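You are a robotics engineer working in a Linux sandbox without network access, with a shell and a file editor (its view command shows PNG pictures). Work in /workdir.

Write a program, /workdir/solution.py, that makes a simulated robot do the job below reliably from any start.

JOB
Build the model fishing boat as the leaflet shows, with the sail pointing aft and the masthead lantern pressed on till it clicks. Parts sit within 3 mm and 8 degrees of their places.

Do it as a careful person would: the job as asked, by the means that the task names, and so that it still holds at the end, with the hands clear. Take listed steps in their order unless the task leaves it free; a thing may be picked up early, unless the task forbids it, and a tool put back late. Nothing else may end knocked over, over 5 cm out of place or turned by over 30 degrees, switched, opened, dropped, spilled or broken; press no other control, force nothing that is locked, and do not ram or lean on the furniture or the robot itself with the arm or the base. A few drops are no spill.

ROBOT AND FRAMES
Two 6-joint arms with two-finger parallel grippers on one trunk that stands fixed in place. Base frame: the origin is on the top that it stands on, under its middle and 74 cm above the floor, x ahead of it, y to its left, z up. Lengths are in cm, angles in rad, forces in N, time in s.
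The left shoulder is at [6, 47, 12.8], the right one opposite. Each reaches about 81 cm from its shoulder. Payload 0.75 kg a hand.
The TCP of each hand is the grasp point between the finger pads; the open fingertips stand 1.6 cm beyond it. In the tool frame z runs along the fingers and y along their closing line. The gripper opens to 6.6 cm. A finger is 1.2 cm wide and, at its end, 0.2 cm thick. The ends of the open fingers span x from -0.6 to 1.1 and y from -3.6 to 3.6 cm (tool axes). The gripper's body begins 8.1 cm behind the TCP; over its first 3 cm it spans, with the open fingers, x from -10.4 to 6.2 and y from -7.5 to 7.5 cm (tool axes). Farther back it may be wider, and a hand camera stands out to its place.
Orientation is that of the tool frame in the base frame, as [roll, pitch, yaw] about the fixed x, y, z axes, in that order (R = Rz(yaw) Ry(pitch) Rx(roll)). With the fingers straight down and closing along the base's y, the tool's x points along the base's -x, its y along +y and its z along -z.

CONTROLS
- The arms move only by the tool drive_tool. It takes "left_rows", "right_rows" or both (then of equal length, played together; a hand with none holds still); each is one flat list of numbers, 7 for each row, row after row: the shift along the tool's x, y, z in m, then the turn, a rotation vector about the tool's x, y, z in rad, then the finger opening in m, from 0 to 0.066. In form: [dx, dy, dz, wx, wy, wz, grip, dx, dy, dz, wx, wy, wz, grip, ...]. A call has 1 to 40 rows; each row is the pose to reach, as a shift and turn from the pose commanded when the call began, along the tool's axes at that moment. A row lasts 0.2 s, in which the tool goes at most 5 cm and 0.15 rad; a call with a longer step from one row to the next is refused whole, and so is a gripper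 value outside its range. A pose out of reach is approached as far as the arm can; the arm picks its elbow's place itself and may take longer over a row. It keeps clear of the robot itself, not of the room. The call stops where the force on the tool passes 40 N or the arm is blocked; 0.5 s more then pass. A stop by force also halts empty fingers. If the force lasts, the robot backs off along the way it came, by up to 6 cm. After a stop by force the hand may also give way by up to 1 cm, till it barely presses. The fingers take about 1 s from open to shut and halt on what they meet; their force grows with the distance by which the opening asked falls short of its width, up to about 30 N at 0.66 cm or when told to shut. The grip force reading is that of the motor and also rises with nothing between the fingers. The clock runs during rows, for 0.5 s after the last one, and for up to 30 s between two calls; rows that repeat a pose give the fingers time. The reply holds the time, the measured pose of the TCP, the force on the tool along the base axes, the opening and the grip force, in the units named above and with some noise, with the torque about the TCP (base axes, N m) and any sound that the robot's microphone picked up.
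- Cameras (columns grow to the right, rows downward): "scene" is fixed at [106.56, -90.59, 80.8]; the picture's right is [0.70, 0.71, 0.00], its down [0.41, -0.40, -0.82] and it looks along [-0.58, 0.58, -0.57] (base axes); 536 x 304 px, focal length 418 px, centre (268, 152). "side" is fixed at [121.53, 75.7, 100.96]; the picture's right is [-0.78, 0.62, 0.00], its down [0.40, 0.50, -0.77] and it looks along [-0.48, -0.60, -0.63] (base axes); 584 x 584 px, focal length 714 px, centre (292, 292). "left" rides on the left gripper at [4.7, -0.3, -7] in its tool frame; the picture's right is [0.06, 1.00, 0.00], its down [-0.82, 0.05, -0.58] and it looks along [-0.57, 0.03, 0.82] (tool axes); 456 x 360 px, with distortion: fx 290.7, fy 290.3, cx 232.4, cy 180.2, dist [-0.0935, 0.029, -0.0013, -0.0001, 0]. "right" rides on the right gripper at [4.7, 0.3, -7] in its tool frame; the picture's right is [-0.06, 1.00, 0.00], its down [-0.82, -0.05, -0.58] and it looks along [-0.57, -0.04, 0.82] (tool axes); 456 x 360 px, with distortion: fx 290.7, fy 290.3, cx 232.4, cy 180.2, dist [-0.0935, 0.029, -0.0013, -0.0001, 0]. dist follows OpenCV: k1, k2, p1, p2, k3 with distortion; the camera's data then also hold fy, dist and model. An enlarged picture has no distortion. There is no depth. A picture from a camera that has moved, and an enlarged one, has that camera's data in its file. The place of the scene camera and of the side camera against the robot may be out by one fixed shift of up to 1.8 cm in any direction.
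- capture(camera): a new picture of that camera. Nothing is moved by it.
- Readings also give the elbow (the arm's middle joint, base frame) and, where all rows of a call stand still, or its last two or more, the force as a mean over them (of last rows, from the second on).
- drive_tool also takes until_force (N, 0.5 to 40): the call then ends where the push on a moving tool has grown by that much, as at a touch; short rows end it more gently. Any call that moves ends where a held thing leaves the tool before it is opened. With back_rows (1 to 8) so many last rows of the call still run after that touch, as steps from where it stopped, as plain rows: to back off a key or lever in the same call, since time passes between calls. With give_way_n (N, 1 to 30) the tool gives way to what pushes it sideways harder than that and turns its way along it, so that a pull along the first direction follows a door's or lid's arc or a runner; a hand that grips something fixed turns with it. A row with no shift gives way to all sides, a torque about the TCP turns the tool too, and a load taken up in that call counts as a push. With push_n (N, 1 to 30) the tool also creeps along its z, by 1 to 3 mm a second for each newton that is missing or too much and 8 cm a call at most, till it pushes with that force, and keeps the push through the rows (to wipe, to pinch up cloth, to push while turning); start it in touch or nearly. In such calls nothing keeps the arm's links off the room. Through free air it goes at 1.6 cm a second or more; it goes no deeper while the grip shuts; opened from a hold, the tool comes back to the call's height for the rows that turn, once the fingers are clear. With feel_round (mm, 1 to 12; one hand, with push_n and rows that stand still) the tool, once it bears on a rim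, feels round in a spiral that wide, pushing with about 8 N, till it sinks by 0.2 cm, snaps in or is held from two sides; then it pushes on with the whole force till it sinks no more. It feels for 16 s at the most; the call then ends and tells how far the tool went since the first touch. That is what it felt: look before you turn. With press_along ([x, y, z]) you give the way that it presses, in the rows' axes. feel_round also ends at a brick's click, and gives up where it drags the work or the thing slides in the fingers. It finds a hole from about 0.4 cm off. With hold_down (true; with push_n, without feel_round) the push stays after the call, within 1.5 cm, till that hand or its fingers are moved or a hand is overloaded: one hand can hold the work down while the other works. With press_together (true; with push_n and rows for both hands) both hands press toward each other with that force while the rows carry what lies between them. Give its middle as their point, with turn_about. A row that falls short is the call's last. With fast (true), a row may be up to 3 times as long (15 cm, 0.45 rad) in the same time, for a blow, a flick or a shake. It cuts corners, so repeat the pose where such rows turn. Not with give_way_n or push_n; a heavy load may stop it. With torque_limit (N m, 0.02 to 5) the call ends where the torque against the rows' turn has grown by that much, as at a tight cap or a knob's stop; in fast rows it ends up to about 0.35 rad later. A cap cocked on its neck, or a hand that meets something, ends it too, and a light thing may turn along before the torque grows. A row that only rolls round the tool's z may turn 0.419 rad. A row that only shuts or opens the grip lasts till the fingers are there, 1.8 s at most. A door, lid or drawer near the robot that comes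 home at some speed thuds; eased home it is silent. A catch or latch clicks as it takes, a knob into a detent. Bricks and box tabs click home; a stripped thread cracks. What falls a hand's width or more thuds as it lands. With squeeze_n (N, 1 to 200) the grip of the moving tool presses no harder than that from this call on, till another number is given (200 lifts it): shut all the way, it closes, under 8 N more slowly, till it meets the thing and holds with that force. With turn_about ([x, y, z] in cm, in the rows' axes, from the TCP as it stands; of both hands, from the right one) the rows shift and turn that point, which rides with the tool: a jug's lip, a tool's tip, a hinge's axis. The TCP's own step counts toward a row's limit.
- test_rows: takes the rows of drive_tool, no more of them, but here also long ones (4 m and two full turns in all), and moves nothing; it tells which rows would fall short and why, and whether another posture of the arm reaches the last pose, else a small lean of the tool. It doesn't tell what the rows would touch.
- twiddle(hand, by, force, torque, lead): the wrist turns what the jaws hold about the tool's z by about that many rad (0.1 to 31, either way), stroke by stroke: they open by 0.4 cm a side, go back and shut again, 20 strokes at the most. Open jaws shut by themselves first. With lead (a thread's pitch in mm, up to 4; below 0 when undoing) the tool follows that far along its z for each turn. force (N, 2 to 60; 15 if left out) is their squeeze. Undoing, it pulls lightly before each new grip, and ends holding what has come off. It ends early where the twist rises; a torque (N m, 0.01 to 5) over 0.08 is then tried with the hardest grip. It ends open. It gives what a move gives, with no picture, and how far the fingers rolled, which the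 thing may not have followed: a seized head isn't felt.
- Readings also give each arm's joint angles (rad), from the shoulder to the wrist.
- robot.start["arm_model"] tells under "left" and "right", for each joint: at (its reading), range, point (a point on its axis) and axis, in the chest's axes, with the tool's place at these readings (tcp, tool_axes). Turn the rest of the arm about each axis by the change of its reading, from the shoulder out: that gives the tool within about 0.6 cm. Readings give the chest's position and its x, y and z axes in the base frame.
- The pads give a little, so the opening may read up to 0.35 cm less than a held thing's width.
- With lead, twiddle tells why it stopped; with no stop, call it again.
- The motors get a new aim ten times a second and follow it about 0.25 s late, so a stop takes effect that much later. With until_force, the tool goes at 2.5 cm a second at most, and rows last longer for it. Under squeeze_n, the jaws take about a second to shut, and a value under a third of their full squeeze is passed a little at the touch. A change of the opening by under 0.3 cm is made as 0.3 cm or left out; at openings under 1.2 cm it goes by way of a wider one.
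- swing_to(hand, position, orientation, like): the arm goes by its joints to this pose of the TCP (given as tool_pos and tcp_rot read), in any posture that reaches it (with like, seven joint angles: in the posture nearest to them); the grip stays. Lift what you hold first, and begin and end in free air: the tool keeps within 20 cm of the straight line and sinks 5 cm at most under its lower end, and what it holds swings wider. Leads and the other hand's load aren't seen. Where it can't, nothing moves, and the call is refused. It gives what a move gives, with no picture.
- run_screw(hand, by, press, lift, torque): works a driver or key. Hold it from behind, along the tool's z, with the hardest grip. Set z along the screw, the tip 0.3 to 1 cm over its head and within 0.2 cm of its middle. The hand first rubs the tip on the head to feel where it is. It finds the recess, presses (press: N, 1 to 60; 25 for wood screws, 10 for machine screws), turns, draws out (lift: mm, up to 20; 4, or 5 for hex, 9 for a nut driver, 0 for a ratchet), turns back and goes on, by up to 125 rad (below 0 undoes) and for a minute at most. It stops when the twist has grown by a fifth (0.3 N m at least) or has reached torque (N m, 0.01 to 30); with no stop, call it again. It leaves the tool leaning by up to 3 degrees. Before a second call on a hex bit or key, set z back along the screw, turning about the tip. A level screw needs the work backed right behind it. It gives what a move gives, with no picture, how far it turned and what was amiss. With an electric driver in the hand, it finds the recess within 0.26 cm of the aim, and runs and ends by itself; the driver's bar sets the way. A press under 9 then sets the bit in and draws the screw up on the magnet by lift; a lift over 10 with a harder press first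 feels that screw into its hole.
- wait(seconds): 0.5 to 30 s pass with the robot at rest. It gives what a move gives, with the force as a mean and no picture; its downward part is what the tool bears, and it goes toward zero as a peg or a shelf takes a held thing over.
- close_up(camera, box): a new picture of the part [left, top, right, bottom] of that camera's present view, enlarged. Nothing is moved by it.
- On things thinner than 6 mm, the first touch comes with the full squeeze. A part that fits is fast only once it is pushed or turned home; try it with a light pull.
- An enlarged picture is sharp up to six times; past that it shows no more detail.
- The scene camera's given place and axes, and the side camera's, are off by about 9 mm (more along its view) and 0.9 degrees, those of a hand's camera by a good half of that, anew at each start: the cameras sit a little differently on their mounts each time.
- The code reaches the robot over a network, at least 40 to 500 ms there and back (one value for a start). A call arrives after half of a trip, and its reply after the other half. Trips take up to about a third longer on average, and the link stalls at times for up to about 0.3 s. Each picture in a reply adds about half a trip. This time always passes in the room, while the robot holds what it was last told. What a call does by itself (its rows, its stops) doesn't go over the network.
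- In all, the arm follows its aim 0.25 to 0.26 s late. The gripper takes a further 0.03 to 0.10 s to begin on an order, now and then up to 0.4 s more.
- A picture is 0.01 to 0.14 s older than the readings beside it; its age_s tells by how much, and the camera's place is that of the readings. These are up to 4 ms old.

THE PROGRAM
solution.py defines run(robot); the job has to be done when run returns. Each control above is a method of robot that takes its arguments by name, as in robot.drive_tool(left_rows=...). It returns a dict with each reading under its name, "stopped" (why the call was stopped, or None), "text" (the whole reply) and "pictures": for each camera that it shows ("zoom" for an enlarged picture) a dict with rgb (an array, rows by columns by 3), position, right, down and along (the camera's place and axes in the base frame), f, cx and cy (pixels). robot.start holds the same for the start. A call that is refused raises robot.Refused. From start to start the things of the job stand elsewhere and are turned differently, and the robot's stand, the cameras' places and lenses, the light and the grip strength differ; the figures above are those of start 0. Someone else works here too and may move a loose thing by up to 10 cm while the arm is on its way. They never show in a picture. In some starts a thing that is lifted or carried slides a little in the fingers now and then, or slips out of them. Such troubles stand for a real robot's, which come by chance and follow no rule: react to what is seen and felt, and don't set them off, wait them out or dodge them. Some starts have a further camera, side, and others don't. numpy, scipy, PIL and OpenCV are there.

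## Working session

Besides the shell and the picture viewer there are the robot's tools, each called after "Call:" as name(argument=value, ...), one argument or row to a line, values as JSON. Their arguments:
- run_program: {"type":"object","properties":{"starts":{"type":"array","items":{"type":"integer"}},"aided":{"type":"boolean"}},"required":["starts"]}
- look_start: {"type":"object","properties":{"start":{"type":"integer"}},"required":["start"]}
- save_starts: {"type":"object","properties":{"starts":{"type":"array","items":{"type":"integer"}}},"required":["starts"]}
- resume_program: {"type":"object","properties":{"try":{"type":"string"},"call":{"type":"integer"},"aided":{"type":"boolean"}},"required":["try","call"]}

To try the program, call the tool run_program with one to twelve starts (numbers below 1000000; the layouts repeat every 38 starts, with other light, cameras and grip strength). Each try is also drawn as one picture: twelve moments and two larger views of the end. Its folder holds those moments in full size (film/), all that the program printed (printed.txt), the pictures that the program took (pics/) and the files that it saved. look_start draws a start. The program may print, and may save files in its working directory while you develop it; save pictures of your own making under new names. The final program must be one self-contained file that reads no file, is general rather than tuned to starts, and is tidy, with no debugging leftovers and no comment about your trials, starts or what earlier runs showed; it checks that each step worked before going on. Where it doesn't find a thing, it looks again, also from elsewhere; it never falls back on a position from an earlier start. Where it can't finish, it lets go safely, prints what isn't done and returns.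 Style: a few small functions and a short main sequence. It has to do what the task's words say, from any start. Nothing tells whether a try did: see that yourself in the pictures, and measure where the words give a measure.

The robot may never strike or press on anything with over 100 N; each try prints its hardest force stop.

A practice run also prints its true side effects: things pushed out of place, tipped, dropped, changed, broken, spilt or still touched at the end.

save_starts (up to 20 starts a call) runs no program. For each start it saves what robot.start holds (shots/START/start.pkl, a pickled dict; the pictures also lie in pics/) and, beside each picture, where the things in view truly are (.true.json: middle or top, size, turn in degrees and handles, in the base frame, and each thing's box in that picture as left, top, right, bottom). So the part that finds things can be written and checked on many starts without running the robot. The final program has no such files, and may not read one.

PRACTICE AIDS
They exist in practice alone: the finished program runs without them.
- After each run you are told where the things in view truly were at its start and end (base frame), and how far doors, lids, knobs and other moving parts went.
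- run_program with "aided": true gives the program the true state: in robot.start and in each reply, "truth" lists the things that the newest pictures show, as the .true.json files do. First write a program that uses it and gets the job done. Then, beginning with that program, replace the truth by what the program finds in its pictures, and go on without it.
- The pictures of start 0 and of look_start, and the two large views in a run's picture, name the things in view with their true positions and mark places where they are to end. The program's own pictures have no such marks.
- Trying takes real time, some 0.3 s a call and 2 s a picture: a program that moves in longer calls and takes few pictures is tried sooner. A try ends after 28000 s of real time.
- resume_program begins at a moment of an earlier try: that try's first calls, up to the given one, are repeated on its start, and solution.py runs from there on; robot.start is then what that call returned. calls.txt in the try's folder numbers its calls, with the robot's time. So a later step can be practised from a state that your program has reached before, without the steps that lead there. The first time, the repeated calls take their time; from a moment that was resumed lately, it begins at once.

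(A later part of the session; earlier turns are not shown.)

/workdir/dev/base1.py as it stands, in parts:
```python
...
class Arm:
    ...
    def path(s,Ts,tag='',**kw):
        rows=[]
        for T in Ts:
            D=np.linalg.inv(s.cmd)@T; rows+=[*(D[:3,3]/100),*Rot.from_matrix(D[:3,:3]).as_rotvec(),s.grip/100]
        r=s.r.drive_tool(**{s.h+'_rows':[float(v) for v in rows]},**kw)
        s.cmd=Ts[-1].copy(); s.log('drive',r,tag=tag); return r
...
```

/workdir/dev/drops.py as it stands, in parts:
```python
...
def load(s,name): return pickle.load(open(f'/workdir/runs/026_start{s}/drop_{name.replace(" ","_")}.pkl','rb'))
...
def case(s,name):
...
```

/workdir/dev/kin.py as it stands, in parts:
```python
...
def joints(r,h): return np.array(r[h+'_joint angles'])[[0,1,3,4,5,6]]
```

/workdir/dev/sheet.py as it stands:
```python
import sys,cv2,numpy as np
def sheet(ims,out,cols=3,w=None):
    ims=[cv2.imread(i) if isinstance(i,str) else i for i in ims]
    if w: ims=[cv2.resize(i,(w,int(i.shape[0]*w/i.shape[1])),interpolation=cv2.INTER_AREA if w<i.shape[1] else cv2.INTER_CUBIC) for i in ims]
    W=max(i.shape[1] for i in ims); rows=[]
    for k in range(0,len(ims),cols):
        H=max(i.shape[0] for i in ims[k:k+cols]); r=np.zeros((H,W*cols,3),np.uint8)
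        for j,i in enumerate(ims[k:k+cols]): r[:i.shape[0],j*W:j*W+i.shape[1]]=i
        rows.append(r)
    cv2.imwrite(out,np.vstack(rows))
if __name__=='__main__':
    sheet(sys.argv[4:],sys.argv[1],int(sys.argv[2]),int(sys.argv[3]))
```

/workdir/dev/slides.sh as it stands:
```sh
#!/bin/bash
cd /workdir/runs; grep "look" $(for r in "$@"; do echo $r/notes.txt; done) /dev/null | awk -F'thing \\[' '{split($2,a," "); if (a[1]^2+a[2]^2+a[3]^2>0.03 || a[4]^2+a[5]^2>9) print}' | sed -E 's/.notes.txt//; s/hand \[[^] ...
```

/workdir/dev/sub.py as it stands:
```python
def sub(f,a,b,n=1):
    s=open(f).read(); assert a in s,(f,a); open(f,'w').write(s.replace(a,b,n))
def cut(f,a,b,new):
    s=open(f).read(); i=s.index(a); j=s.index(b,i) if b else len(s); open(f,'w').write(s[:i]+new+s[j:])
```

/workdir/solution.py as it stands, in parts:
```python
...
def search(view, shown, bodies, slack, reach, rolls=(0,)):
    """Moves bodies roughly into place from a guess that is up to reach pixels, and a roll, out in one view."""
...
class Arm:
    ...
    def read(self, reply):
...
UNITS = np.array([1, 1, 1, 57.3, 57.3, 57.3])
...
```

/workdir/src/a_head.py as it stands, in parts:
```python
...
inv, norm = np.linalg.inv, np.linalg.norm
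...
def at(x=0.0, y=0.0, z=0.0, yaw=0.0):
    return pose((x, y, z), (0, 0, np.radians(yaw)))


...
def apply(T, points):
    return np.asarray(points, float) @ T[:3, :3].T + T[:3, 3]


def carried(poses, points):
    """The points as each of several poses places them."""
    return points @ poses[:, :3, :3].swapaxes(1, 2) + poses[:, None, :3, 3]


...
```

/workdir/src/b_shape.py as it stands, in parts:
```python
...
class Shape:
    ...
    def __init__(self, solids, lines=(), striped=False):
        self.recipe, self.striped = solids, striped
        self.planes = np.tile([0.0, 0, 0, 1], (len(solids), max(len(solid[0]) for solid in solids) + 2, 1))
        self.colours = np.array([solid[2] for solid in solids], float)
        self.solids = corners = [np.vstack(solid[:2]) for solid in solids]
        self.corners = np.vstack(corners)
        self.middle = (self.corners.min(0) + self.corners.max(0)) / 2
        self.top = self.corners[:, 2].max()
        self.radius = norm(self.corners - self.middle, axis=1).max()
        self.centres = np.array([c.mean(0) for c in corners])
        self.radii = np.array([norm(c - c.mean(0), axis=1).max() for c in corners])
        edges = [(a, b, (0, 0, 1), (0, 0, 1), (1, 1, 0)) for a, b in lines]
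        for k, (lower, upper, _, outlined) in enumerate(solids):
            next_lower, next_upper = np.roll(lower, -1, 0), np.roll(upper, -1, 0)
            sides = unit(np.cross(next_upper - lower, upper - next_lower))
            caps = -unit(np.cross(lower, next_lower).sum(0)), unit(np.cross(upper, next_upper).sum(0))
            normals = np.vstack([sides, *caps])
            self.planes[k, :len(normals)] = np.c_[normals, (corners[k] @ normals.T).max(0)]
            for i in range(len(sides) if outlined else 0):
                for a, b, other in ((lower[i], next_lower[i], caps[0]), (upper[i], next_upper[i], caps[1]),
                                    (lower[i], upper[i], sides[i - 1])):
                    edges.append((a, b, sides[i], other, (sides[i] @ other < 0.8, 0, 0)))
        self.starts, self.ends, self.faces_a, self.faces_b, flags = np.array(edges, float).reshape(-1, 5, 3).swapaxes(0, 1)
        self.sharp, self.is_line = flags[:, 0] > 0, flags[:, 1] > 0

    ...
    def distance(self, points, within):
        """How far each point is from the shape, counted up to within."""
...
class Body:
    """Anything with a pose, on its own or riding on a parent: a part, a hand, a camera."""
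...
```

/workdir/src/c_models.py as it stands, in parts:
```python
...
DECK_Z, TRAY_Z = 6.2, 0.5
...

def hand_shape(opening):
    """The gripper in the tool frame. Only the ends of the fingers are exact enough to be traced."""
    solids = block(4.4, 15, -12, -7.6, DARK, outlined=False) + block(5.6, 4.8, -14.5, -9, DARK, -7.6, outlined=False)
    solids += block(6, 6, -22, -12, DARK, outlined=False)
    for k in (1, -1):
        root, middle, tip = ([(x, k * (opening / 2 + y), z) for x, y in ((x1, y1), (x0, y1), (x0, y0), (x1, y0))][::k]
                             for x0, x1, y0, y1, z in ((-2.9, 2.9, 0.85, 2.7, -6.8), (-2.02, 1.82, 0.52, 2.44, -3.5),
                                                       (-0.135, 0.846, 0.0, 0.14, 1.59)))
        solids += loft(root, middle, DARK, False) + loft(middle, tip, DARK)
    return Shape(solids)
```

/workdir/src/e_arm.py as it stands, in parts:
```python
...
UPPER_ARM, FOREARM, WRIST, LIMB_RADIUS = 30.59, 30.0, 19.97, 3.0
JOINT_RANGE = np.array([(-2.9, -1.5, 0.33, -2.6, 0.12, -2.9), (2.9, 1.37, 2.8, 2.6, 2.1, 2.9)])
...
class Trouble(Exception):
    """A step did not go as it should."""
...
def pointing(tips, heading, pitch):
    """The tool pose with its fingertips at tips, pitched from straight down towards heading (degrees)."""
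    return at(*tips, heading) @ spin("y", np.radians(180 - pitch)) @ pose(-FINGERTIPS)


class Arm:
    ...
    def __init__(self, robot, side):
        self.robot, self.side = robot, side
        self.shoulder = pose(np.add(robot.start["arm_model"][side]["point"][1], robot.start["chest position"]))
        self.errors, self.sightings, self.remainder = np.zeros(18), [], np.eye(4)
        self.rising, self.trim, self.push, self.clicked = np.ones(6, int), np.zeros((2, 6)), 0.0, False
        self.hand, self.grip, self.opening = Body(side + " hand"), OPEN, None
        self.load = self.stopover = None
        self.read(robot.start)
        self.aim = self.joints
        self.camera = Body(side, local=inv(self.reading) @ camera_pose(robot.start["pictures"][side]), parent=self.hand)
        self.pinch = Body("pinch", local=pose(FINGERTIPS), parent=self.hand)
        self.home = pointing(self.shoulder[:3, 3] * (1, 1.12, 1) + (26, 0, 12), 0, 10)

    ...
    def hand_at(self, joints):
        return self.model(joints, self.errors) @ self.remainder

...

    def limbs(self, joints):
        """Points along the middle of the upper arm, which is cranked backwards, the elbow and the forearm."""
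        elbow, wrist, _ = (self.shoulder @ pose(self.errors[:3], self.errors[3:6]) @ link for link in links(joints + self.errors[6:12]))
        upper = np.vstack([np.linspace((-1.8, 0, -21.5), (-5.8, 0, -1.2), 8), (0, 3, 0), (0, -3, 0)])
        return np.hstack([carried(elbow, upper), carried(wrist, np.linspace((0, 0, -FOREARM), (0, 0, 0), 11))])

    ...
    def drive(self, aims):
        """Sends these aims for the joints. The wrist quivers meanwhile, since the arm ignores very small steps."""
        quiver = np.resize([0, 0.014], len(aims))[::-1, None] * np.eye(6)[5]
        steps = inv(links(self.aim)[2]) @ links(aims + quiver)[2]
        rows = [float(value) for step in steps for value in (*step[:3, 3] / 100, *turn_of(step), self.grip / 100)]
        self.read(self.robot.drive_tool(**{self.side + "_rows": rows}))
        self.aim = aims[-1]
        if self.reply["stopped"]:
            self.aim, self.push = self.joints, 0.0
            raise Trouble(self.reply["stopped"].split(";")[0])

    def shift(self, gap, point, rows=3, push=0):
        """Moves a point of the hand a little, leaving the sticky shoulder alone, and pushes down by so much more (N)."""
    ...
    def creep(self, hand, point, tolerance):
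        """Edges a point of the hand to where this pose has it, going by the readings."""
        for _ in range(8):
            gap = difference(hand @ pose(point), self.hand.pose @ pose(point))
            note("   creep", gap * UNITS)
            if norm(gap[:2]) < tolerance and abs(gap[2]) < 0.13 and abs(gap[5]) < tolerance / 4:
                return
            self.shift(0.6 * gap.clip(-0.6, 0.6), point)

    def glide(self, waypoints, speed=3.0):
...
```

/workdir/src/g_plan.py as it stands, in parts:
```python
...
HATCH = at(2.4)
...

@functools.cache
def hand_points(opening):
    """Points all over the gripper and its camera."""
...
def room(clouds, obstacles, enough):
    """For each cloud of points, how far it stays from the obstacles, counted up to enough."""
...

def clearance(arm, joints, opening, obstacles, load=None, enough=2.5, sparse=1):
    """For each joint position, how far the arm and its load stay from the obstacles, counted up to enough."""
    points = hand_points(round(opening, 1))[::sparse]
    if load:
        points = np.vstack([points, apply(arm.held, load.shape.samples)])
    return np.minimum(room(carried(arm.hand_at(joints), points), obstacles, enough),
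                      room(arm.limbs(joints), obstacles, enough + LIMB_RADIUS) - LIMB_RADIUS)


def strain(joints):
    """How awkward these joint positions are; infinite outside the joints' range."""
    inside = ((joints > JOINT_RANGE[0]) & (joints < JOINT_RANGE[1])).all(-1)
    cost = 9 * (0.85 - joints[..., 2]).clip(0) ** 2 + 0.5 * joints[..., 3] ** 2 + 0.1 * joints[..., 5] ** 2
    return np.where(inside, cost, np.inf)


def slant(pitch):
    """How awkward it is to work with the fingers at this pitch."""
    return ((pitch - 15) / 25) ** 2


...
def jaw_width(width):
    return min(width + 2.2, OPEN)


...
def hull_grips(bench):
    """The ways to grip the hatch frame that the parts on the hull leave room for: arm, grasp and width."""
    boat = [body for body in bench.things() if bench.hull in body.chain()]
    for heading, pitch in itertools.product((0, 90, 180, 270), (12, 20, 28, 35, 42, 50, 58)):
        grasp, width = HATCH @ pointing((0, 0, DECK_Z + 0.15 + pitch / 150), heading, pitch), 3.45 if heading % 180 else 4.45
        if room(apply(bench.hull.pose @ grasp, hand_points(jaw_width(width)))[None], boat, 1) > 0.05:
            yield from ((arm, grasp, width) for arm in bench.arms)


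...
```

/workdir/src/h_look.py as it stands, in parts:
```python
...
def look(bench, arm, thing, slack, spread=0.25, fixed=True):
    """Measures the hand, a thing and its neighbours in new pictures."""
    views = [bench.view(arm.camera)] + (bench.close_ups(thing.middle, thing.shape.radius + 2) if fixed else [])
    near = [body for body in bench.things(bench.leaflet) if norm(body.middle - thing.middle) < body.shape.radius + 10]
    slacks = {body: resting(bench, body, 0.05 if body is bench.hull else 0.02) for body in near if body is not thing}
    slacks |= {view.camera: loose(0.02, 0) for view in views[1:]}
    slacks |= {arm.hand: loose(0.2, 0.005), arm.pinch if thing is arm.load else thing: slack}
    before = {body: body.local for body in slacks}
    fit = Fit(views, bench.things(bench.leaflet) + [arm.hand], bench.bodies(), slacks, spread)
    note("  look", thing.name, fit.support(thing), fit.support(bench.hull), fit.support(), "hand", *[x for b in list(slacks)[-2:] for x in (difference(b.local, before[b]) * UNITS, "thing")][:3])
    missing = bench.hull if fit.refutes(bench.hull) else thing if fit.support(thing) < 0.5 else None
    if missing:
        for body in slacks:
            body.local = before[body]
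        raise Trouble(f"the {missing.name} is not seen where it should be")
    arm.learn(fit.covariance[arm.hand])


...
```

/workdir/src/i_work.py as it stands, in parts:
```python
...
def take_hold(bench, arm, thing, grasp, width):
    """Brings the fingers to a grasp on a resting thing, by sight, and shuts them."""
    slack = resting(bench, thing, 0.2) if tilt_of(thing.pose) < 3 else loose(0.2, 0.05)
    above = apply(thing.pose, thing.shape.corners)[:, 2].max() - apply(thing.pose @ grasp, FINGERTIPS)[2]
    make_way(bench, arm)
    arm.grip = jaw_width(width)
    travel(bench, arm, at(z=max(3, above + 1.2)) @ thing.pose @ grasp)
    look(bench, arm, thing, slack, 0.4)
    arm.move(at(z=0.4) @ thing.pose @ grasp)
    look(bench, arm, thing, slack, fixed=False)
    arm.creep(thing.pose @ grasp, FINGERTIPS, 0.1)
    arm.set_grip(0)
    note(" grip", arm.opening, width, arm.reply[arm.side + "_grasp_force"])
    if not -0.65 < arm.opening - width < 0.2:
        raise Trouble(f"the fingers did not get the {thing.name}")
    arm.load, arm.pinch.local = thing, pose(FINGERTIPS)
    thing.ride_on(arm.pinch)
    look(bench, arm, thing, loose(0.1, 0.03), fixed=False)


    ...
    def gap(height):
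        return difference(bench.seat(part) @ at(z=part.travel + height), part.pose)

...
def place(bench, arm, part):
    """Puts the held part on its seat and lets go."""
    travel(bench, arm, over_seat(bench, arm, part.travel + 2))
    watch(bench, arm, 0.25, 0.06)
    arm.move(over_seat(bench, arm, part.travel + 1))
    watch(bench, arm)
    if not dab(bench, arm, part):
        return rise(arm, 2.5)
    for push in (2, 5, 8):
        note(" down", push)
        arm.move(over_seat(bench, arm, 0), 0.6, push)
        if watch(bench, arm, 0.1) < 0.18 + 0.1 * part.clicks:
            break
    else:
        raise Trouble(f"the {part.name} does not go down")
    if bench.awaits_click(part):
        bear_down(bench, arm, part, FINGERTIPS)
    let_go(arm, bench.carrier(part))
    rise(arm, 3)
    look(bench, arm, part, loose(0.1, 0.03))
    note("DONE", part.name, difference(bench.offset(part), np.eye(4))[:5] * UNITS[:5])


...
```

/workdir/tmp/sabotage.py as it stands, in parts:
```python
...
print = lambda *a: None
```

```bash
cd /workdir && cat > final.sh <<'EOF'
#!/bin/bash
cd /workdir
cat src/*.py | grep -vE '^\s*(note|checkpoint|restore)\(' > solution.py
python - <<'PY'
import ast,re
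s=open('/workdir/solution.py').read(); t=ast.parse(s)
assert not re.search(r'\b(note|UNITS|checkpoint|restore|open)\(',s) and 'UNITS' not in s
names=[n.name for n in ast.walk(t) if isinstance(n,(ast.FunctionDef,ast.ClassDef))]
print('unused:',[n for n in names if len(re.findall(r'\b'+n+r'\b',s))<2 and n not in('run','__init__')])
cs=[x.id for n in t.body if isinstance(n,ast.Assign) for tg in n.targets for x in ast.walk(tg) if isinstance(x,ast.Name)]
print('unused consts:',[n for n in cs if len(re.findall(r'\b'+n+r'\b',s))<2])
print(len(s.splitlines()),'lines; longest',max(map(len,s.splitlines())), 'over 130:',sum(len(l)>130 for l in s.splitlines()))
PY
EOF
chmod +x final.sh; rm -f tmp/sabotage.py; ./final.sh; cat dev/sub.py dev/ld.py
```

```text
unused: []
unused consts: []
1727 lines; longest 146 over 130: 24
def sub(f,a,b,n=1):
    s=open(f).read(); assert a in s,(f,a); open(f,'w').write(s.replace(a,b,n))
def cut(f,a,b,new):
    s=open(f).read(); i=s.index(a); j=s.index(b,i) if b else len(s); open(f,'w').write(s[:i]+new+s[j:])
import sys,pickle,json,time,os,glob
os.environ['OMP_NUM_THREADS']=os.environ['OPENBLAS_NUM_THREADS']='1'
sys.path.insert(0,'/workdir/dev')
for f in sorted(glob.glob('/workdir/src/*.py')): exec(compile(open(f).read(),f,'exec'))
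cv2.setNumThreads(1)
from sheet import sheet
np.set_printoptions(precision=3,suppress=True,linewidth=200)
NAMES={'model boat hull':'hull','boat leaflet':'leaflet','cabin block':'cabin','wheelhouse block':'wheelhouse','wheelhouse roof':'roof','boat funnel':'funnel','red side lantern':'red lantern','green side lantern':'green lantern','model lifebuoy':'lifebuoy','foremast':'foremast','mizzen sail':'sail','hatch cover':'hatch cover','model capstan':'capstan','lookout barrel':'barrel','masthead lantern':'masthead lantern','teal parts tray':'tray'}
def draw(view,outs,scale=2):
    im=cv2.resize(view.rgb[:,:,::-1].astype(np.uint8),None,fx=scale,fy=scale,interpolation=cv2.INTER_CUBIC)
    for o in outs:
        if o.view is view and len(o.points):
            for p,s in zip(o.pixels()[0],o.support):
                cv2.circle(im,tuple(np.int32(((p+.5)*scale-.5)*16)),12,(0,255,0) if s>.4 else (255,0,255),-1,cv2.LINE_AA,4)
    return im
def stream(path):
    f=open(path+'/stream.pkl','rb')
    while True:
        try: yield pickle.load(f)
        except Exception: return
def decoded(p): return p if p['rgb'].ndim==3 else dict(p,rgb=cv2.imdecode(p['rgb'],1))
```

```bash
cd /workdir && (PYTHONPATH=dev timeout 550 python dev/t42.py 0 "6:capstan" "25:hatch cover" "14:foremast" "20:foremast" "9:green lantern" "25:green lantern" > tmp/o0.txt 2>&1 &) ; PYTHONPATH=dev timeout 550 python dev/t42.py 1 "14:red lantern" "9:red lantern" "17:lifebuoy" "14:roof" "6:sail" "25:sail" "20:sail" > tmp/o1.txt 2>&1; sleep 5; cat tmp/o0.txt tmp/o1.txt
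```

```text
Traceback (most recent call last):
  File "/workdir/dev/t42.py", line 2, in <module>
    from drops import *
  File "/workdir/dev/drops.py", line 1, in <module>
    from ld import *
  File "/workdir/dev/ld.py", line 4, in <module>
    for f in sorted(glob.glob('/workdir/src/*.py')): exec(compile(open(f).read(),f,'exec'))
                                                     ~~~~^^^^^^^^^^^^^^^^^^^^^^^^^^^^^^^^^^
  File "/workdir/src/a_head.py", line 10, in <module>
    import cv2
ModuleNotFoundError: No module named 'cv2'
Traceback (most recent call last):
  File "/workdir/dev/t42.py", line 2, in <module>
    from drops import *
  File "/workdir/dev/drops.py", line 1, in <module>
    from ld import *
  File "/workdir/dev/ld.py", line 4, in <module>
    for f in sorted(glob.glob('/workdir/src/*.py')): exec(compile(open(f).read(),f,'exec'))
                                                     ~~~~^^^^^^^^^^^^^^^^^^^^^^^^^^^^^^^^^^
  File "/workdir/src/a_head.py", line 10, in <module>
    import cv2
ModuleNotFoundError: No module named 'cv2'
```

```bash
cd /workdir && cat > dev/hard.sh <<'EOF'
cd /workdir
timeout 570 python dev/t42.py 0 "6:capstan" "25:hatch cover" "14:foremast" "20:foremast" "9:green lantern" "25:green lantern" > tmp/o0.txt 2>&1 &
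timeout 570 python dev/t42.py 1 "14:red lantern" "9:red lantern" "17:lifebuoy" "14:roof" "6:sail" "25:sail" "20:sail" > tmp/o1.txt 2>&1; wait; cat tmp/o0.txt tmp/o1.txt
EOF
bash dev/hard.sh
```

```text
 6 capstan          [43. 20.  3.] t180 near hull 0.7:  STUCK 2s
25 hatch cover      [48. 17.  2.] t157 near hull 0.2:  STUCK 0s
14 foremast         [43. 14.  7.] t82 near hatch cover -0.5:  STUCK 7s
20 foremast         [42. 24.  1.] t89 near hull 1.5:  STUCK 5s
 9 green lantern    [ 61. -29.   1.] t88 near lifebuoy 0.6:  STUCK 2s
25 green lantern    [46. -5.  1.] t90 near hull 2.3:  STUCK 7s
14 red lantern      [46. -2.  1.] t91 near hull 3.3:  STUCK 3s
 9 red lantern      [50. -4.  1.] t92 near hull 6.0:  STUCK 3s
17 lifebuoy         [ 54. -11.   1.] t52 near barrel 6.0:  STUCK 10s
14 roof             [ 67. -18.   0.] t0 near lifebuoy 3.0:  STUCK 0s
 6 sail             [41. 31.  6.] t114 near foremast -0.1:  STUCK 14s
25 sail             [48. 28.  7.] t117 near hatch cover 0.7:  STUCK 15s
20 sail             [46. 36.  1.] t86 near round holder 0.1:  l90/9>90 l90/0>90 l90/0>90 l90/0>90 LOOP 92s
```

```bash
cd /workdir && grep -H TROUBLE runs/0{1,2}[0-9]_*/notes.txt | grep -v "025_\|dropped" | sed 's/runs.//; s/.notes.txt//; s/TROUBLE //; s/ where it should be//' | cut -c1-110 | awk -F: '{c[$1]++; if (c[$1]<=3) print}' | tail -60; cat dev/moved.py | head -20; cat dev/rec.sh dev/brief.sh
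```

```text
018_start19:[461 1336 192] the barrel is not seen
018_start2:[554 2052 216] stopped in row 4 (left hand): the force on the tool passed its limit at 40 N (the re
019_start2:[561 1857 18] stopped in row 4 (left hand): the force on the tool passed its limit at 40 N (the rea
019_start2:[666 2477 27] stopped in row 2 (left hand): the force on the tool passed its limit at 40 N (the rea
021_start19:[463 1220 3] the barrel is not seen
023_start115:[33 188 43] the hull is not seen
023_start123:[99 472 72] stopped in row 8 (right hand): the held thing left the tool
023_start123:[167 717 111] stopped in row 10 (right hand): the held thing left the tool
023_start131:[387 1547 157] the capstan is not seen
023_start147:[162 614 80] stopped in row 8 (right hand): the held thing left the tool
024_start10:[67 382 74] the hull is not seen
024_start10:[293 1105 175] the red lantern is not to be found
024_start10:[453 1605 250] the green lantern is not to be found
024_start21:[125 647 182] the sail is not to be found
024_start21:[192 951 286] the sail is not to be found
024_start21:[259 1244 380] the sail is not to be found
024_start3:[83 421 132] the sail is out of reach
024_start3:[95 497 171] the sail is out of reach
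024_start3:[107 572 209] the sail is out of reach
024_start4:[386 1108 157] the lifebuoy is not to be found
024_start4:[454 1241 166] the lifebuoy is not to be found
024_start4:[522 1382 178] the lifebuoy is not to be found
026_start14:[99 275 38] wheelhouse the wheelhouse is not seen
026_start17:[105 282 37] wheelhouse the wheelhouse is not seen
026_start20:[100 315 37] wheelhouse the wheelhouse is not seen
026_start20:[122 363 38] roof the hull is not seen
026_start25:[91 252 32] wheelhouse stopped in row 3 (right hand): the force on the tool passed its limit at 40
026_start6:[137 335 40] roof the hull is not seen
026_start9:[44 152 24] the fingers did not get the hull
exec(open('/workdir/dev/ld.py').read())
for run_ in sys.argv[2:]:
  last=None
  for n,(name,kw,r) in enumerate(stream('/workdir/runs/'+run_)):
    if 'left_tool_pos' in r: tools=r['time_s'],r['left_tool_pos'],r['right_tool_pos']
    for t in r.get('truth') or []:
        if NAMES.get(t['name'])==sys.argv[1]:
            v={k:t[k] for k in t if k not in('name','box','size','size_cm','handles')}
            p=str(list(v.values())[:2])
            if p!=last: print(run_,n,tools,v); print('   before',prev if last else '')
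            last=p; prev=n,tools
#!/bin/bash
# the story of recoveries: rec.sh run
grep -v "creep\|  gap\|enter\|offset\|CHECKP\|  look\| cal \|fingers [0-9]\|seek\|plan .* 14$\| down [0-9]\|hull found\| grip \|press [0-9]\|berth" /workdir/runs/$1/notes.txt | sed -n "/${2:-SABOTAGE}/,\$p" | sed -E 's/^\[([0-9]+) [0-9]+ [0-9]+\] */\1 /' | grep -v "sighting .* 0\.[01][0-9]* \|TROUBLE dropped" | cut -c1-110
#!/bin/bash
# compact notes: brief.sh run [from-pattern]
grep -v "creep\|  look\|CHECKPOINT\| cal \|fingers\|  gap" /workdir/runs/$1/notes.txt | sed -n "/${2:-berth}/,\$p" | sed -E 's/^\[([0-9]+) [0-9]+ [0-9]+\] */\1 /' | awk '/ enter$| down [0-9]+$/{printf "%s %s ", $2,$3; next} {print}' | cut -c1-170
```

```bash
cd /workdir && python dev/moved.py hull 026_start6 026_start20 026_start9 2>&1 | cut -c1-220 | head -60; ls -la runs/018_start19/ | head; grep -B6 "the hull is not seen" runs/026_start6/notes.txt runs/026_start20/notes.txt | cut -c1-200
```

```text
026_start6 0 (0.0, [27.09, 9.87, 28.67], [32.92, -12.55, 23.98]) {'centre': [51.6, -6.3, 6.2], 'yaw': 165.0, 'tilt': 0, 'foot_top_z': [0.0, 12.3]}
   before 
026_start6 43 (122.6, [30.64, 52.97, 26.57], [45.26, -1.59, 8.58]) {'centre': [47.3, -3.6, 6.2], 'yaw': 136.0, 'tilt': 0, 'foot_top_z': [0.0, 12.3]}
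   before (42, (113.7, [30.64, 52.97, 26.57], [49.15, -5.56, 8.28]))
026_start6 44 (131.2, [30.63, 52.97, 26.56], [40.15, -0.46, 8.45]) {'centre': [41.6, -3.2, 6.2], 'yaw': 100.0, 'tilt': 0, 'foot_top_z': [0.0, 12.3]}
   before (43, (122.6, [30.64, 52.97, 26.57], [45.26, -1.59, 8.58]))
026_start6 45 (135.1, [30.63, 52.97, 26.56], [39.42, 0.39, 8.44]) {'centre': [40.5, -2.6, 6.2], 'yaw': 88.0, 'tilt': 0, 'foot_top_z': [0.0, 12.3]}
   before (44, (131.2, [30.63, 52.97, 26.56], [40.15, -0.46, 8.45]))
026_start6 46 (136.1, [30.63, 52.97, 26.56], [39.42, 0.41, 8.44]) {'centre': [40.5, -2.6, 6.2], 'yaw': 87.0, 'tilt': 0, 'foot_top_z': [0.0, 12.3]}
   before (45, (135.1, [30.63, 52.97, 26.56], [39.42, 0.39, 8.44]))
026_start6 63 (183.7, [42.02, 4.8, 8.17], [31.21, -53.24, 26.78]) {'centre': [41.4, 3.0, 6.2], 'yaw': 74.0, 'tilt': 0, 'foot_top_z': [0.0, 12.3]}
   before (62, (174.8, [40.5, -0.74, 8.21], [31.21, -53.24, 26.78]))
026_start6 64 (186.6, [40.59, 6.95, 8.25], [31.21, -53.24, 26.78]) {'centre': [40.1, 5.1, 6.2], 'yaw': 77.0, 'tilt': 0, 'foot_top_z': [0.0, 12.3]}
   before (63, (183.7, [42.02, 4.8, 8.17], [31.21, -53.24, 26.78]))
026_start6 66 (188.6, [40.6, 7.0, 8.28], [31.21, -53.24, 26.78]) {'centre': [40.1, 5.2, 6.2], 'yaw': 77.0, 'tilt': 0, 'foot_top_z': [0.0, 12.3]}
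   before (65, (187.6, [40.57, 6.96, 8.26], [31.21, -53.24, 26.78]))
026_start20 0 (0.0, [31.93, 15.01, 26.38], [31.88, -72.56, 23.24]) {'centre': [49.0, -6.8, 6.2], 'yaw': 170.0, 'tilt': 0, 'foot_top_z': [0.0, 12.3]}
   before 
026_start20 42 (141.1, [32.11, 50.71, 26.58], [45.73, -1.82, 8.15]) {'centre': [47.8, -3.6, 6.2], 'yaw': 144.0, 'tilt': 0, 'foot_top_z': [0.0, 12.3]}
   before (41, (131.2, [32.1, 50.69, 26.58], [46.5, -6.37, 8.04]))
026_start20 43 (150.1, [32.11, 50.71, 26.57], [40.86, 0.14, 8.29]) {'centre': [42.1, -2.5, 6.2], 'yaw': 112.0, 'tilt': 0, 'foot_top_z': [0.0, 12.3]}
   before (42, (141.1, [32.11, 50.71, 26.58], [45.73, -1.82, 8.15]))
026_start20 44 (153.6, [32.11, 50.71, 26.57], [39.4, 1.35, 8.35]) {'centre': [40.3, -1.4, 6.2], 'yaw': 103.0, 'tilt': 0, 'foot_top_z': [0.0, 12.3]}
   before (43, (150.1, [32.11, 50.71, 26.57], [40.86, 0.14, 8.29]))
026_start20 45 (155.0, [32.11, 50.71, 26.57], [39.37, 1.38, 8.35]) {'centre': [40.2, -1.4, 6.2], 'yaw': 102.0, 'tilt': 0, 'foot_top_z': [0.0, 12.3]}
   before (44, (153.6, [32.11, 50.71, 26.57], [39.4, 1.35, 8.35]))
026_start20 61 (207.7, [41.63, 5.04, 8.08], [31.88, -54.67, 26.57]) {'centre': [41.7, 2.6, 6.2], 'yaw': 80.0, 'tilt': 0, 'foot_top_z': [0.0, 12.3]}
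   before (60, (197.9, [39.06, 0.88, 7.79], [31.88, -54.67, 26.57]))
026_start20 62 (211.3, [41.19, 6.67, 8.15], [31.88, -54.67, 26.57]) {'centre': [41.0, 4.3, 6.2], 'yaw': 74.0, 'tilt': 0, 'foot_top_z': [0.0, 12.3]}
   before (61, (207.7, [41.63, 5.04, 8.08], [31.88, -54.67, 26.57]))
026_start9 0 (0.0, [34.71, 5.8, 23.95], [28.65, -75.48, 23.03]) {'centre': [49.1, -12.1, 6.2], 'yaw': 17.0, 'tilt': 0, 'foot_top_z': [0.0, 12.3]}
   before 
026_start9 39 (125.6, [33.66, 52.17, 26.42], [50.91, -12.27, 8.57]) {'centre': [49.0, -12.2, 6.2], 'yaw': 17.0, 'tilt': 0, 'foot_top_z': [0.0, 12.3]}
   before (38, (124.3, [33.66, 52.17, 26.41], [51.02, -12.21, 8.6]))
026_start9 40 (127.1, [33.66, 52.17, 26.42], [50.91, -12.31, 8.63]) {'centre': [48.9, -12.2, 6.2], 'yaw': 17.0, 'tilt': 0, 'foot_top_z': [0.0, 12.3]}
   before (39, (125.6, [33.66, 52.17, 26.42], [50.91, -12.27, 8.57]))
026_start9 41 (128.4, [33.66, 52.17, 26.42], [50.82, -12.31, 8.6]) {'centre': [48.8, -12.3, 6.2], 'yaw': 17.0, 'tilt': 0, 'foot_top_z': [0.0, 12.3]}
   before (40, (127.1, [33.66, 52.17, 26.42], [50.91, -12.31, 8.63]))
026_start9 44 (132.6, [33.65, 52.18, 26.43], [51.61, -14.04, 8.27]) {'centre': [48.6, -12.4, 6.3], 'yaw': 19.0, 'tilt': 2, 'foot_top_z': [0.0, 12.7]}
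   before (43, (131.3, [33.66, 52.17, 26.42], [50.81, -12.27, 8.68]))
026_start9 45 (133.8, [33.65, 52.18, 26.43], [51.64, -14.16, 8.21]) {'centre': [48.5, -12.6, 6.3], 'yaw': 24.0, 'tilt': 2, 'foot_top_z': [0.0, 12.6]}
   before (44, (132.6, [33.65, 52.18, 26.43], [51.61, -14.04, 8.27]))
026_start9 46 (135.5, [33.65, 52.18, 26.43], [51.48, -13.97, 8.15]) {'centre': [48.4, -12.5, 6.2], 'yaw': 24.0, 'tilt': 0, 'foot_top_z': [0.0, 12.3]}
   before (45, (133.8, [33.65, 52.18, 26.43], [51.64, -14.16, 8.21]))
026_start9 70 (194.3, [49.3, -7.74, 7.92], [32.2, -52.72, 25.95]) {'centre': [47.2, -10.7, 6.2], 'yaw': 34.0, 'tilt': 0, 'foot_top_z': [0.0, 12.3]}
   before (69, (184.7, [50.79, -9.94, 8.13], [32.2, -52.72, 25.95]))
026_start9 71 (203.1, [47.41, -1.04, 7.86], [32.2, -52.71, 25.95]) {'centre': [45.7, -4.4, 6.2], 'yaw': 44.0, 'tilt': 0, 'foot_top_z': [0.0, 12.3]}
   before (70, (194.3, [49.3, -7.74, 7.92], [32.2, -52.72, 25.95]))
026_start9 72 (211.9, [44.97, 1.72, 7.84], [32.19, -52.71, 25.95]) {'centre': [43.5, -1.9, 6.2], 'yaw': 51.0, 'tilt': 0, 'foot_top_z': [0.0, 12.3]}
   before (71, (203.1, [47.41, -1.04, 7.86], [32.2, -52.71, 25.95]))
026_start9 73 (220.7, [41.03, 4.55, 7.77], [32.19, -52.71, 25.95]) {'centre': [40.4, 0.8, 6.2], 'yaw': 67.0, 'tilt': 0, 'foot_top_z': [0.0, 12.3]}
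   before (72, (211.9, [44.97, 1.72, 7.84], [32.19, -52.71, 25.95]))
026_start9 74 (223.2, [39.95, 5.59, 7.75], [32.19, -52.71, 25.95]) {'centre': [39.6, 1.7, 6.2], 'yaw': 72.0, 'tilt': 0, 'foot_top_z': [0.0, 12.3]}
   before (73, (220.7, [41.03, 4.55, 7.77], [32.19, -52.71, 25.95]))
total 52716
drwxr-xr-x  2 agent agent    4096 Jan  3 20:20 .
drwxr-xr-x 60 agent agent    4096 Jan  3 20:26 ..
-rw-r--r--  1 agent agent   10077 Jan  1  1970 calls.txt
-rw-r--r--  1 agent agent 1579615 Jan  1  1970 film.png
-rw-r--r--  1 agent agent  154913 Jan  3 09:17 fit_0004_001.jpg
-rw-r--r--  1 agent agent  162669 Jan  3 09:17 fit_0004_002.jpg
-rw-r--r--  1 agent agent  237221 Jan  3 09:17 fit_0010_003.jpg
-rw-r--r--  1 agent agent  118376 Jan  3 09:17 fit_0010_004.jpg
-rw-r--r--  1 agent agent  102416 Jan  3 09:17 fit_0010_005.jpg
runs/026_start6/notes.txt-[133 324 40]   look roof 0.78 0.57 0.71 hand [-.03 -.05 -.00 -.06 -.17 .01] thing [-.01 -.07 -.00 .04 .03 .19]
runs/026_start6/notes.txt-[133 324 40]    creep [.08 .07 -.34 -.17 .08 .43]
runs/026_start6/notes.txt-[134 327 40]    creep [-.04 .07 -.15 -.04 .62 .11]
runs/026_start6/notes.txt-[135 330 40]    creep [-.01 .07 -.06 -.05 .46 .22]
runs/026_start6/notes.txt-[136 334 40]  grip 5.32 5.4 25.7
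runs/026_start6/notes.txt-[137 335 40]   look roof 0.74 0.5 0.71 hand [-.00 .05 -.04 .13 .12 -.04] thing [-.05 -.03 .03 .06 -.14 .15]
runs/026_start6/notes.txt:[137 335 40] TROUBLE roof the hull is not seen where it should be
--
runs/026_start20/notes.txt-[109 339 37] hull found 0.74 [41.20 6.09] 74.29
runs/026_start20/notes.txt-[111 342 37] DROP wheelhouse [47.21 -21.48 .50] ([45.9, -23.1, 1.9], 0, [0.5, 3.3])
runs/026_start20/notes.txt-[116 350 37]   plan right 2.61
runs/026_start20/notes.txt-[116 350 37] PICK roof right 20.0 20.01 5.4
runs/026_start20/notes.txt-[120 359 38]   look roof 0.81 0.56 0.73 hand [-.03 -.05 .04 -.07 .05 .00] thing [.01 .00 .00 -.02 .04 -.15]
runs/026_start20/notes.txt-[122 363 38]   look roof 0.77 0.4 0.66 hand [.01 -.08 -.04 .05 -.07 -.05] thing [.00 -.06 -.00 .04 .03 .11]
runs/026_start20/notes.txt:[122 363 38] TROUBLE roof the hull is not seen where it should be
```

```bash
cd /workdir && sed -n '/berth/,/hull found/p' runs/026_start9/notes.txt | head -42 | cut -c1-170; ls runs/026_start9 | grep -E "fit_00(3|4)" ; ls runs/026_start20 | grep fit_012; python -c "
import cv2,glob,numpy as np
a=cv2.imread(glob.glob('runs/026_start20/fit_0122*')[0]); b=cv2.imread(sorted(glob.glob('runs/026_start9/fit_003*'))[-1]); cv2.imwrite('tmp/a.png',np.hstack([a,b[:,:700]]))"
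```

```text
[28 116 23] berth inf 2.86 0.88
[28 116 23] hull right 4.45 50.0 [37.41 2.55] 76.54
[33 129 24]   look hull 0.8 0.8 0.78 hand [.05 .02 .11 .01 .33 -.30] thing [-.00 .01 .00 .00 -.00 -.00]
[35 136 24]   look hull 0.71 0.71 0.72 hand [.04 -.05 -.04 -.08 -.26 -.16] thing [.11 -.02 .00 .00 .00 -.63]
[35 136 24]    creep [.02 -.18 -.63 -.45 .41 -.46]
[36 137 24]    creep [-.04 -.29 -.66 -1.09 .79 -.80]
[37 141 24]    creep [-.07 -.37 -.71 -2.21 .81 -.94]
[38 143 24]    creep [-.07 -.39 -.72 -2.27 .91 -.87]
[39 144 24]    creep [.05 -.34 -.69 -2.63 .61 -1.07]
[40 145 24]    creep [.05 -.32 -.75 -3.14 1.04 -1.00]
[41 147 24]    creep [.16 -.33 -.71 -3.61 .71 -1.50]
[42 149 24]    creep [.19 -.30 -.73 -4.19 .67 -1.64]
[44 152 24]  grip 1.6 4.45 32.6
[44 152 24] TROUBLE the fingers did not get the hull
[54 173 26] hull found 0.75 [47.03 -12.19] 24.11
[58 182 31] berth inf 2.72 0.83
[58 182 31] hull left 3.45 50.0 [38.57 2.48] 74.11
[63 196 32]   look hull 0.82 0.82 0.78 hand [-.09 -.01 .10 .13 .11 .02] thing [-.00 -.00 .00 .00 -.00 -.02]
[65 200 32]   look hull 0.79 0.79 0.79 hand [.01 -.00 -.09 -.06 .04 .02] thing [-.02 -.02 .00 -.00 -.00 .04]
[65 200 32]    creep [.28 -.04 .06 -.44 -.40 .19]
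[66 201 32]    creep [.08 .08 -.06 -.00 .49 .21]
[67 202 32]    creep [.01 .05 -.03 -.02 .32 -.13]
[68 204 32]  grip 3.45 3.45 32.8
[69 205 32]   look hull 0.79 0.79 0.79 hand [.02 .02 -.03 -.05 -.09 .01] thing [.00 -.01 .03 .09 -.02 -.04]
[80 275 33] hull found 0.73 [38.24 2.04] 71.76
[80 279 37] berth 1.01 1.01 1.01
[82 283 37]   plan right 1.34
[82 283 37] PICK cabin right 12.0 11.94 5.0
[86 290 38]   look cabin 0.85 0.7 0.78 hand [-.05 -.00 .01 -.06 -.01 .01] thing [.01 -.01 -.00 .01 .01 -.02]
[88 293 38]   look cabin 0.83 0.68 0.77 hand [-.00 -.02 .00 .03 .10 .01] thing [.01 .01 -.00 .05 -.01 .02]
[88 293 38]    creep [-.03 -.07 -.45 .03 -.03 -.25]
[89 294 38]    creep [.00 -.00 -.11 .10 .31 .20]
[90 297 38]  grip 4.9 5.0 33.1
[91 298 38]   look cabin 0.83 0.7 0.78 hand [.04 .03 -.00 -.06 .05 .02] thing [.02 -.03 -.00 .10 -.27 .09]
[102 319 39] hull found 0.73 [38.24 2.02] 71.74
fit_0033_049.jpg
fit_0035_050.jpg
fit_0120_063.jpg
fit_0122_064.jpg
```

View /workdir/tmp/a.png

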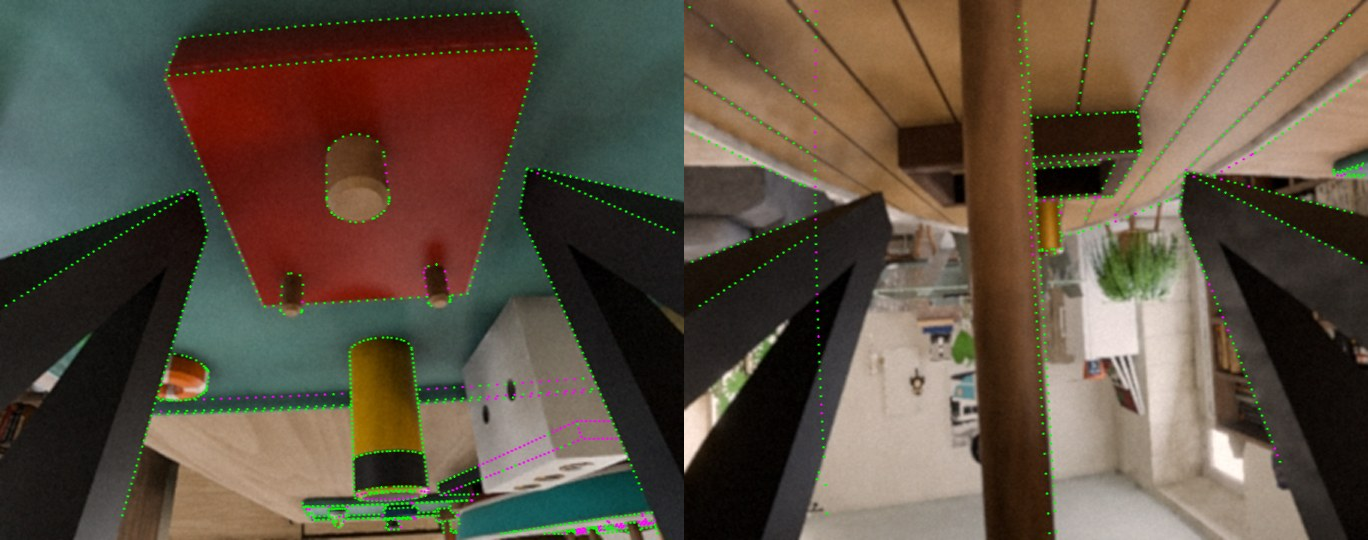

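```bash
cd /workdir && cp -r src old/src_026 && cat > tmp/e.py <<'EOF'
import sys; sys.path.insert(0,'dev')
from sub import *
B,C,E,F,G,H,I=['src/'+n+'.py' for n in 'b_shape c_models e_arm f_bench g_plan h_look i_work'.split()]
sub(B,"""        self.radius = norm(self.corners""","""        self.tips = np.array([c[c[:, 2] == self.top].mean(0) for c in corners if c[:, 2].max() == self.top])
        self.radius = norm(self.corners""")
sub(C,"def hand_shape(opening):","@functools.cache\ndef hand_shape(opening):")
cut(G,"def clearance(","def slant(",'''def hand_room(hands, opening, obstacles, enough, sparse=1):
    """For each hand pose, how far the hand stays from the obstacles and their thin tips, counted up to enough."""
    opening, tips = round(opening, 1), carried(inv(hands), np.vstack([apply(body.pose, body.shape.tips) for body in obstacles]))
    return np.minimum(room(carried(hands, hand_points(opening)[::sparse]), obstacles, enough),
                      room(tips, [Body("hand", hand_shape(opening), at())], enough))


def clearance(arm, joints, opening, obstacles, load=None, enough=2.5, sparse=1):
    """For each joint position, how far the arm and its load stay from the obstacles, counted up to enough."""
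    hands = arm.hand_at(joints)
    gaps = np.minimum(hand_room(hands, opening, obstacles, enough, sparse),
                      room(arm.limbs(joints), obstacles, enough + LIMB_RADIUS) - LIMB_RADIUS)
    return np.minimum(gaps, room(carried(hands @ arm.held, load.shape.samples), obstacles, enough)) if load else gaps


''')
for f in (G,H): sub(f,"strain(joints)","arm.strain(joints)",9)
sub(E,"    def limbs(self, joints):",'''    def strain(self, joints):
        """How awkward these joint positions are; infinite outside the joints' range."""
        inside = ((joints > JOINT_RANGE[0]) & (joints < JOINT_RANGE[1])).all(-1)
        cost = 9 * (0.85 - joints[..., 2]).clip(0) ** 2 + 0.5 * joints[..., 3] ** 2 + 0.1 * joints[..., 5] ** 2
        return np.where(inside, cost + sum(1.5 * (norm(joints - other, axis=-1) < 0.25) for other in self.mishaps), np.inf)

    def mishap(self, text):
        """Trouble that makes the arm prefer other postures to its present one."""
        self.mishaps.append(self.joints)
        return Trouble(text)

    def limbs(self, joints):''')
sub(E,"self.load = self.stopover = None","self.load, self.stopover, self.mishaps = None, None, []")
sub(E,"raise Trouble(self.reply","raise self.mishap(self.reply")
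sub(E,"""            self.shift(0.6 * gap.clip(-0.6, 0.6), point)
""","""            if tries > 3 and norm(gap[:3]) > 0.55:
                raise self.mishap(f"something is in the way of the {self.side} hand")
            self.shift(0.6 * gap.clip(-0.6, 0.6), point)
""")
sub(E,"        for _ in range(8):\n            gap","        for tries in range(8):\n            gap")
sub(I,'raise Trouble(f"the fingers did','raise arm.mishap(f"the fingers did')
sub(I,'raise Trouble(f"the {part.name} does not go','raise arm.mishap(f"the {part.name} does not go')
sub(G,"if room(apply(bench.hull.pose @ grasp, hand_points(jaw_width(width)))[None], boat, 1) > 0.05:","if hand_room(bench.hull.pose @ grasp[None], jaw_width(width), boat, 1) > 0.05:")
EOF
python tmp/e.py; cat > dev/t43.py <<'EOF'
from drops import *
b,p,D=case(9,'cabin')
for heading in (0,90,180):
  for pitch in (12, 20, 28, 35, 42, 50, 58):
        grasp, width = HATCH @ pointing((0, 0, DECK_Z + 0.15 + pitch / 150), heading, pitch), 3.45 if heading % 180 else 4.45
        print(heading,pitch,room(apply(b.hull.pose @ grasp, hand_points(jaw_width(width)))[None], [b.hull], 1), hand_shape(jaw_width(width)).distance(apply(inv(grasp),b.hull.shape.tips),3))
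EOF
python dev/t43.py; grep -h "\] hull [lr]" runs/0[12]*/notes.txt | awk '{print $6,$7}' | sort | uniq -c; echo; grep -h creep runs/02[3-6]*/notes.txt runs/01[6-9]*/notes.txt | wc -l;  python - <<'EOF'
import glob,re,numpy as np
w=[]
for f in glob.glob('/workdir/runs/02[3-6]*/notes.txt')+glob.glob('/workdir/runs/01[6-9]*/notes.txt'):
    k=0
    for l in open(f):
        if 'creep' in l:
            g=np.array(l.split('[')[-1].strip(']\n').split(),float)
            if k>3: w.append((round(np.linalg.norm(g[:3]),2),k,f.split('/')[3],l.split()[0]))
            k+=1
        else: k=0
print(len(w),sorted(w)[::-1][:16])
EOF
```

```text
0 12 [0.137] [3.    2.468]
0 20 [-0.023] [3.    1.856]
0 28 [-0.177] [2.758 1.516]
0 35 [-0.04] [1.667 1.336]
0 42 [-0.248] [0.533 1.266]
0 50 [0.092] [-0.67   1.322]
0 58 [-0.248] [-0.686  1.519]
90 12 [0.137] [2.426 0.287]
90 20 [0.131] [2.539 0.308]
90 28 [0.102] [2.693 0.324]
90 35 [0.128] [2.859 0.918]
90 42 [0.132] [2.998 1.531]
90 50 [0.142] [3.    2.172]
90 58 [0.158] [3.    2.738]
180 12 [0.137] [3. 3.]
180 20 [0.131] [3. 3.]
180 28 [0.127] [3. 3.]
180 35 [0.128] [3. 3.]
180 42 [0.132] [3. 3.]
180 50 [0.142] [3. 3.]
180 58 [-0.112] [3. 3.]
      7 3.45 12.0
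     20 3.45 20.0
      6 3.45 28.0
      3 3.45 35.0
      5 3.45 42.0
      4 3.45 50.0
      1 3.45 58.0
      2 4.45 12.0
      7 4.45 35.0
      4 4.45 42.0
      2 4.45 50.0

1078
63 [(np.float64(1.04), 4, '026_start25', '[87'), (np.float64(1.02), 5, '026_start25', '[88'), (np.float64(1.0), 6, '026_start25', '[89'), (np.float64(0.93), 7, '026_start25', '[90'), (np.float64(0.82), 5, '026_start9', '[40'), (np.float64(0.81), 7, '026_start9', '[42'), (np.float64(0.8), 6, '026_start9', '[41'), (np.float64(0.77), 4, '026_start9', '[39'), (np.float64(0.67), 4, '018_start2', '[39'), (np.float64(0.61), 5, '018_start2', '[40'), (np.float64(0.59), 7, '018_start2', '[42'), (np.float64(0.59), 6, '018_start2', '[41'), (np.float64(0.31), 4, '018_start7', '[486'), (np.float64(0.3), 4, '026_start20', '[236'), (np.float64(0.3), 4, '023_start123', '[436'), (np.float64(0.28), 5, '018_start7', '[487')]
```

```bash
cd /workdir && sed -i 's/norm(gap\[:3\]) > 0.55/norm(gap[:3]) > 0.5/' src/e_arm.py && cat dev/t13.py; echo ----; cat dev/t9.py | head -30
```

```text
from t9 import *
import ld
L=[]
ld.note=lambda *a:L.append(a)
def berthing(b):
    out=''
    for k in range(5):
        m=hull_move(b)
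        if not m: out+=' c%.1f/%.1f'%(L[-1][1],L[-1][3]); break
        r,a,gr,w=m
        out+=f' {a.side[0]} p{180-tilt_of(gr):.0f} w{w:.0f} n{len(r)}'; b.hull.local=r[-1]
    return out
if __name__=='__main__':
  np.set_printoptions(precision=1)
  for s in (range(38)[int(sys.argv[1])::2] if len(sys.argv)==2 else map(int,sys.argv[2:])):
    b=true_bench(s); t=time.time()
    out=f'{b.hull.place[:2]} {yaw_of(b.hull.pose):.0f}'+berthing(b)
    t=time.time()-t; out+=f' {b.hull.place[:2]} {yaw_of(b.hull.pose):.0f}'; t2=time.time()
    for p in b.parts.values():
        a=b.nearest_arms(p.place)[0]; r=plan(b,a,p,b.seat(p),p.travel+2)
        out+=f' {L[-1][-1]:.1f}'+(f'/{180-tilt_of(r[1]):.0f}' if r else 'X')
        p.parent=b.carrier(p); p.local=p.seat
    print(s,out,round(t,1),round(time.time()-t2),flush=True)
----
from ld import *
LAY=pickle.load(open('tmp/lay.pkl','rb'))
class R: pass
def true_bench(s):
    r=R(); r.start=pickle.load(open(f'shots/{s}/start.pkl','rb')); b=Bench(r); T=LAY[s]
    tp=lambda t,z:at(*t['centre'][:2],z,t['yaw'])
    b.hull.local=tp(T['hull'],0); b.leaflet.local=tp(T['boat leaflet'],0) if 'boat leaflet' in T else at(16,0,0,90)
    for t in T.values():
        if NAMES[t['name']] in b.parts: b.parts[NAMES[t['name']]].local=tp(t,.5)
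    b.parts['sail'].local=b.parts['sail'].local@at(2.45)
    for n in b.holders: b.holders[n].local=b.parts[n].local
    b.trays[0].local=b.parts['roof'].local@at(4,.5,-.5); b.trays[1].local=b.parts['hatch cover'].local@at(4.5,0,-.5)
    for a in b.arms: a.hand.local=a.home; a.joints=a.joints_for(a.home)
    return b
if __name__=='__main__':
  for s in (0,1,2,4,5,6,9,10,11,14,15,17,19,20,22,23,28,31,32,33,34,35)[int(sys.argv[1])::2]:
    b=true_bench(s); out=''; t=time.time()
    for p in b.parts.values():
        a=b.arms[int(p.place[1]>0)]; c,take,put,w=plan(b,a,p)
        out+=f' {p.name[:3]} {c:.1f}'+(f'/{180-tilt_of(put):.0f}' if put is not None else '')
        p.parent=b.carrier(p); p.local=p.seat
    print(s,int(yaw_of(b.hull.pose)),out,round(time.time()-t),flush=True)
```

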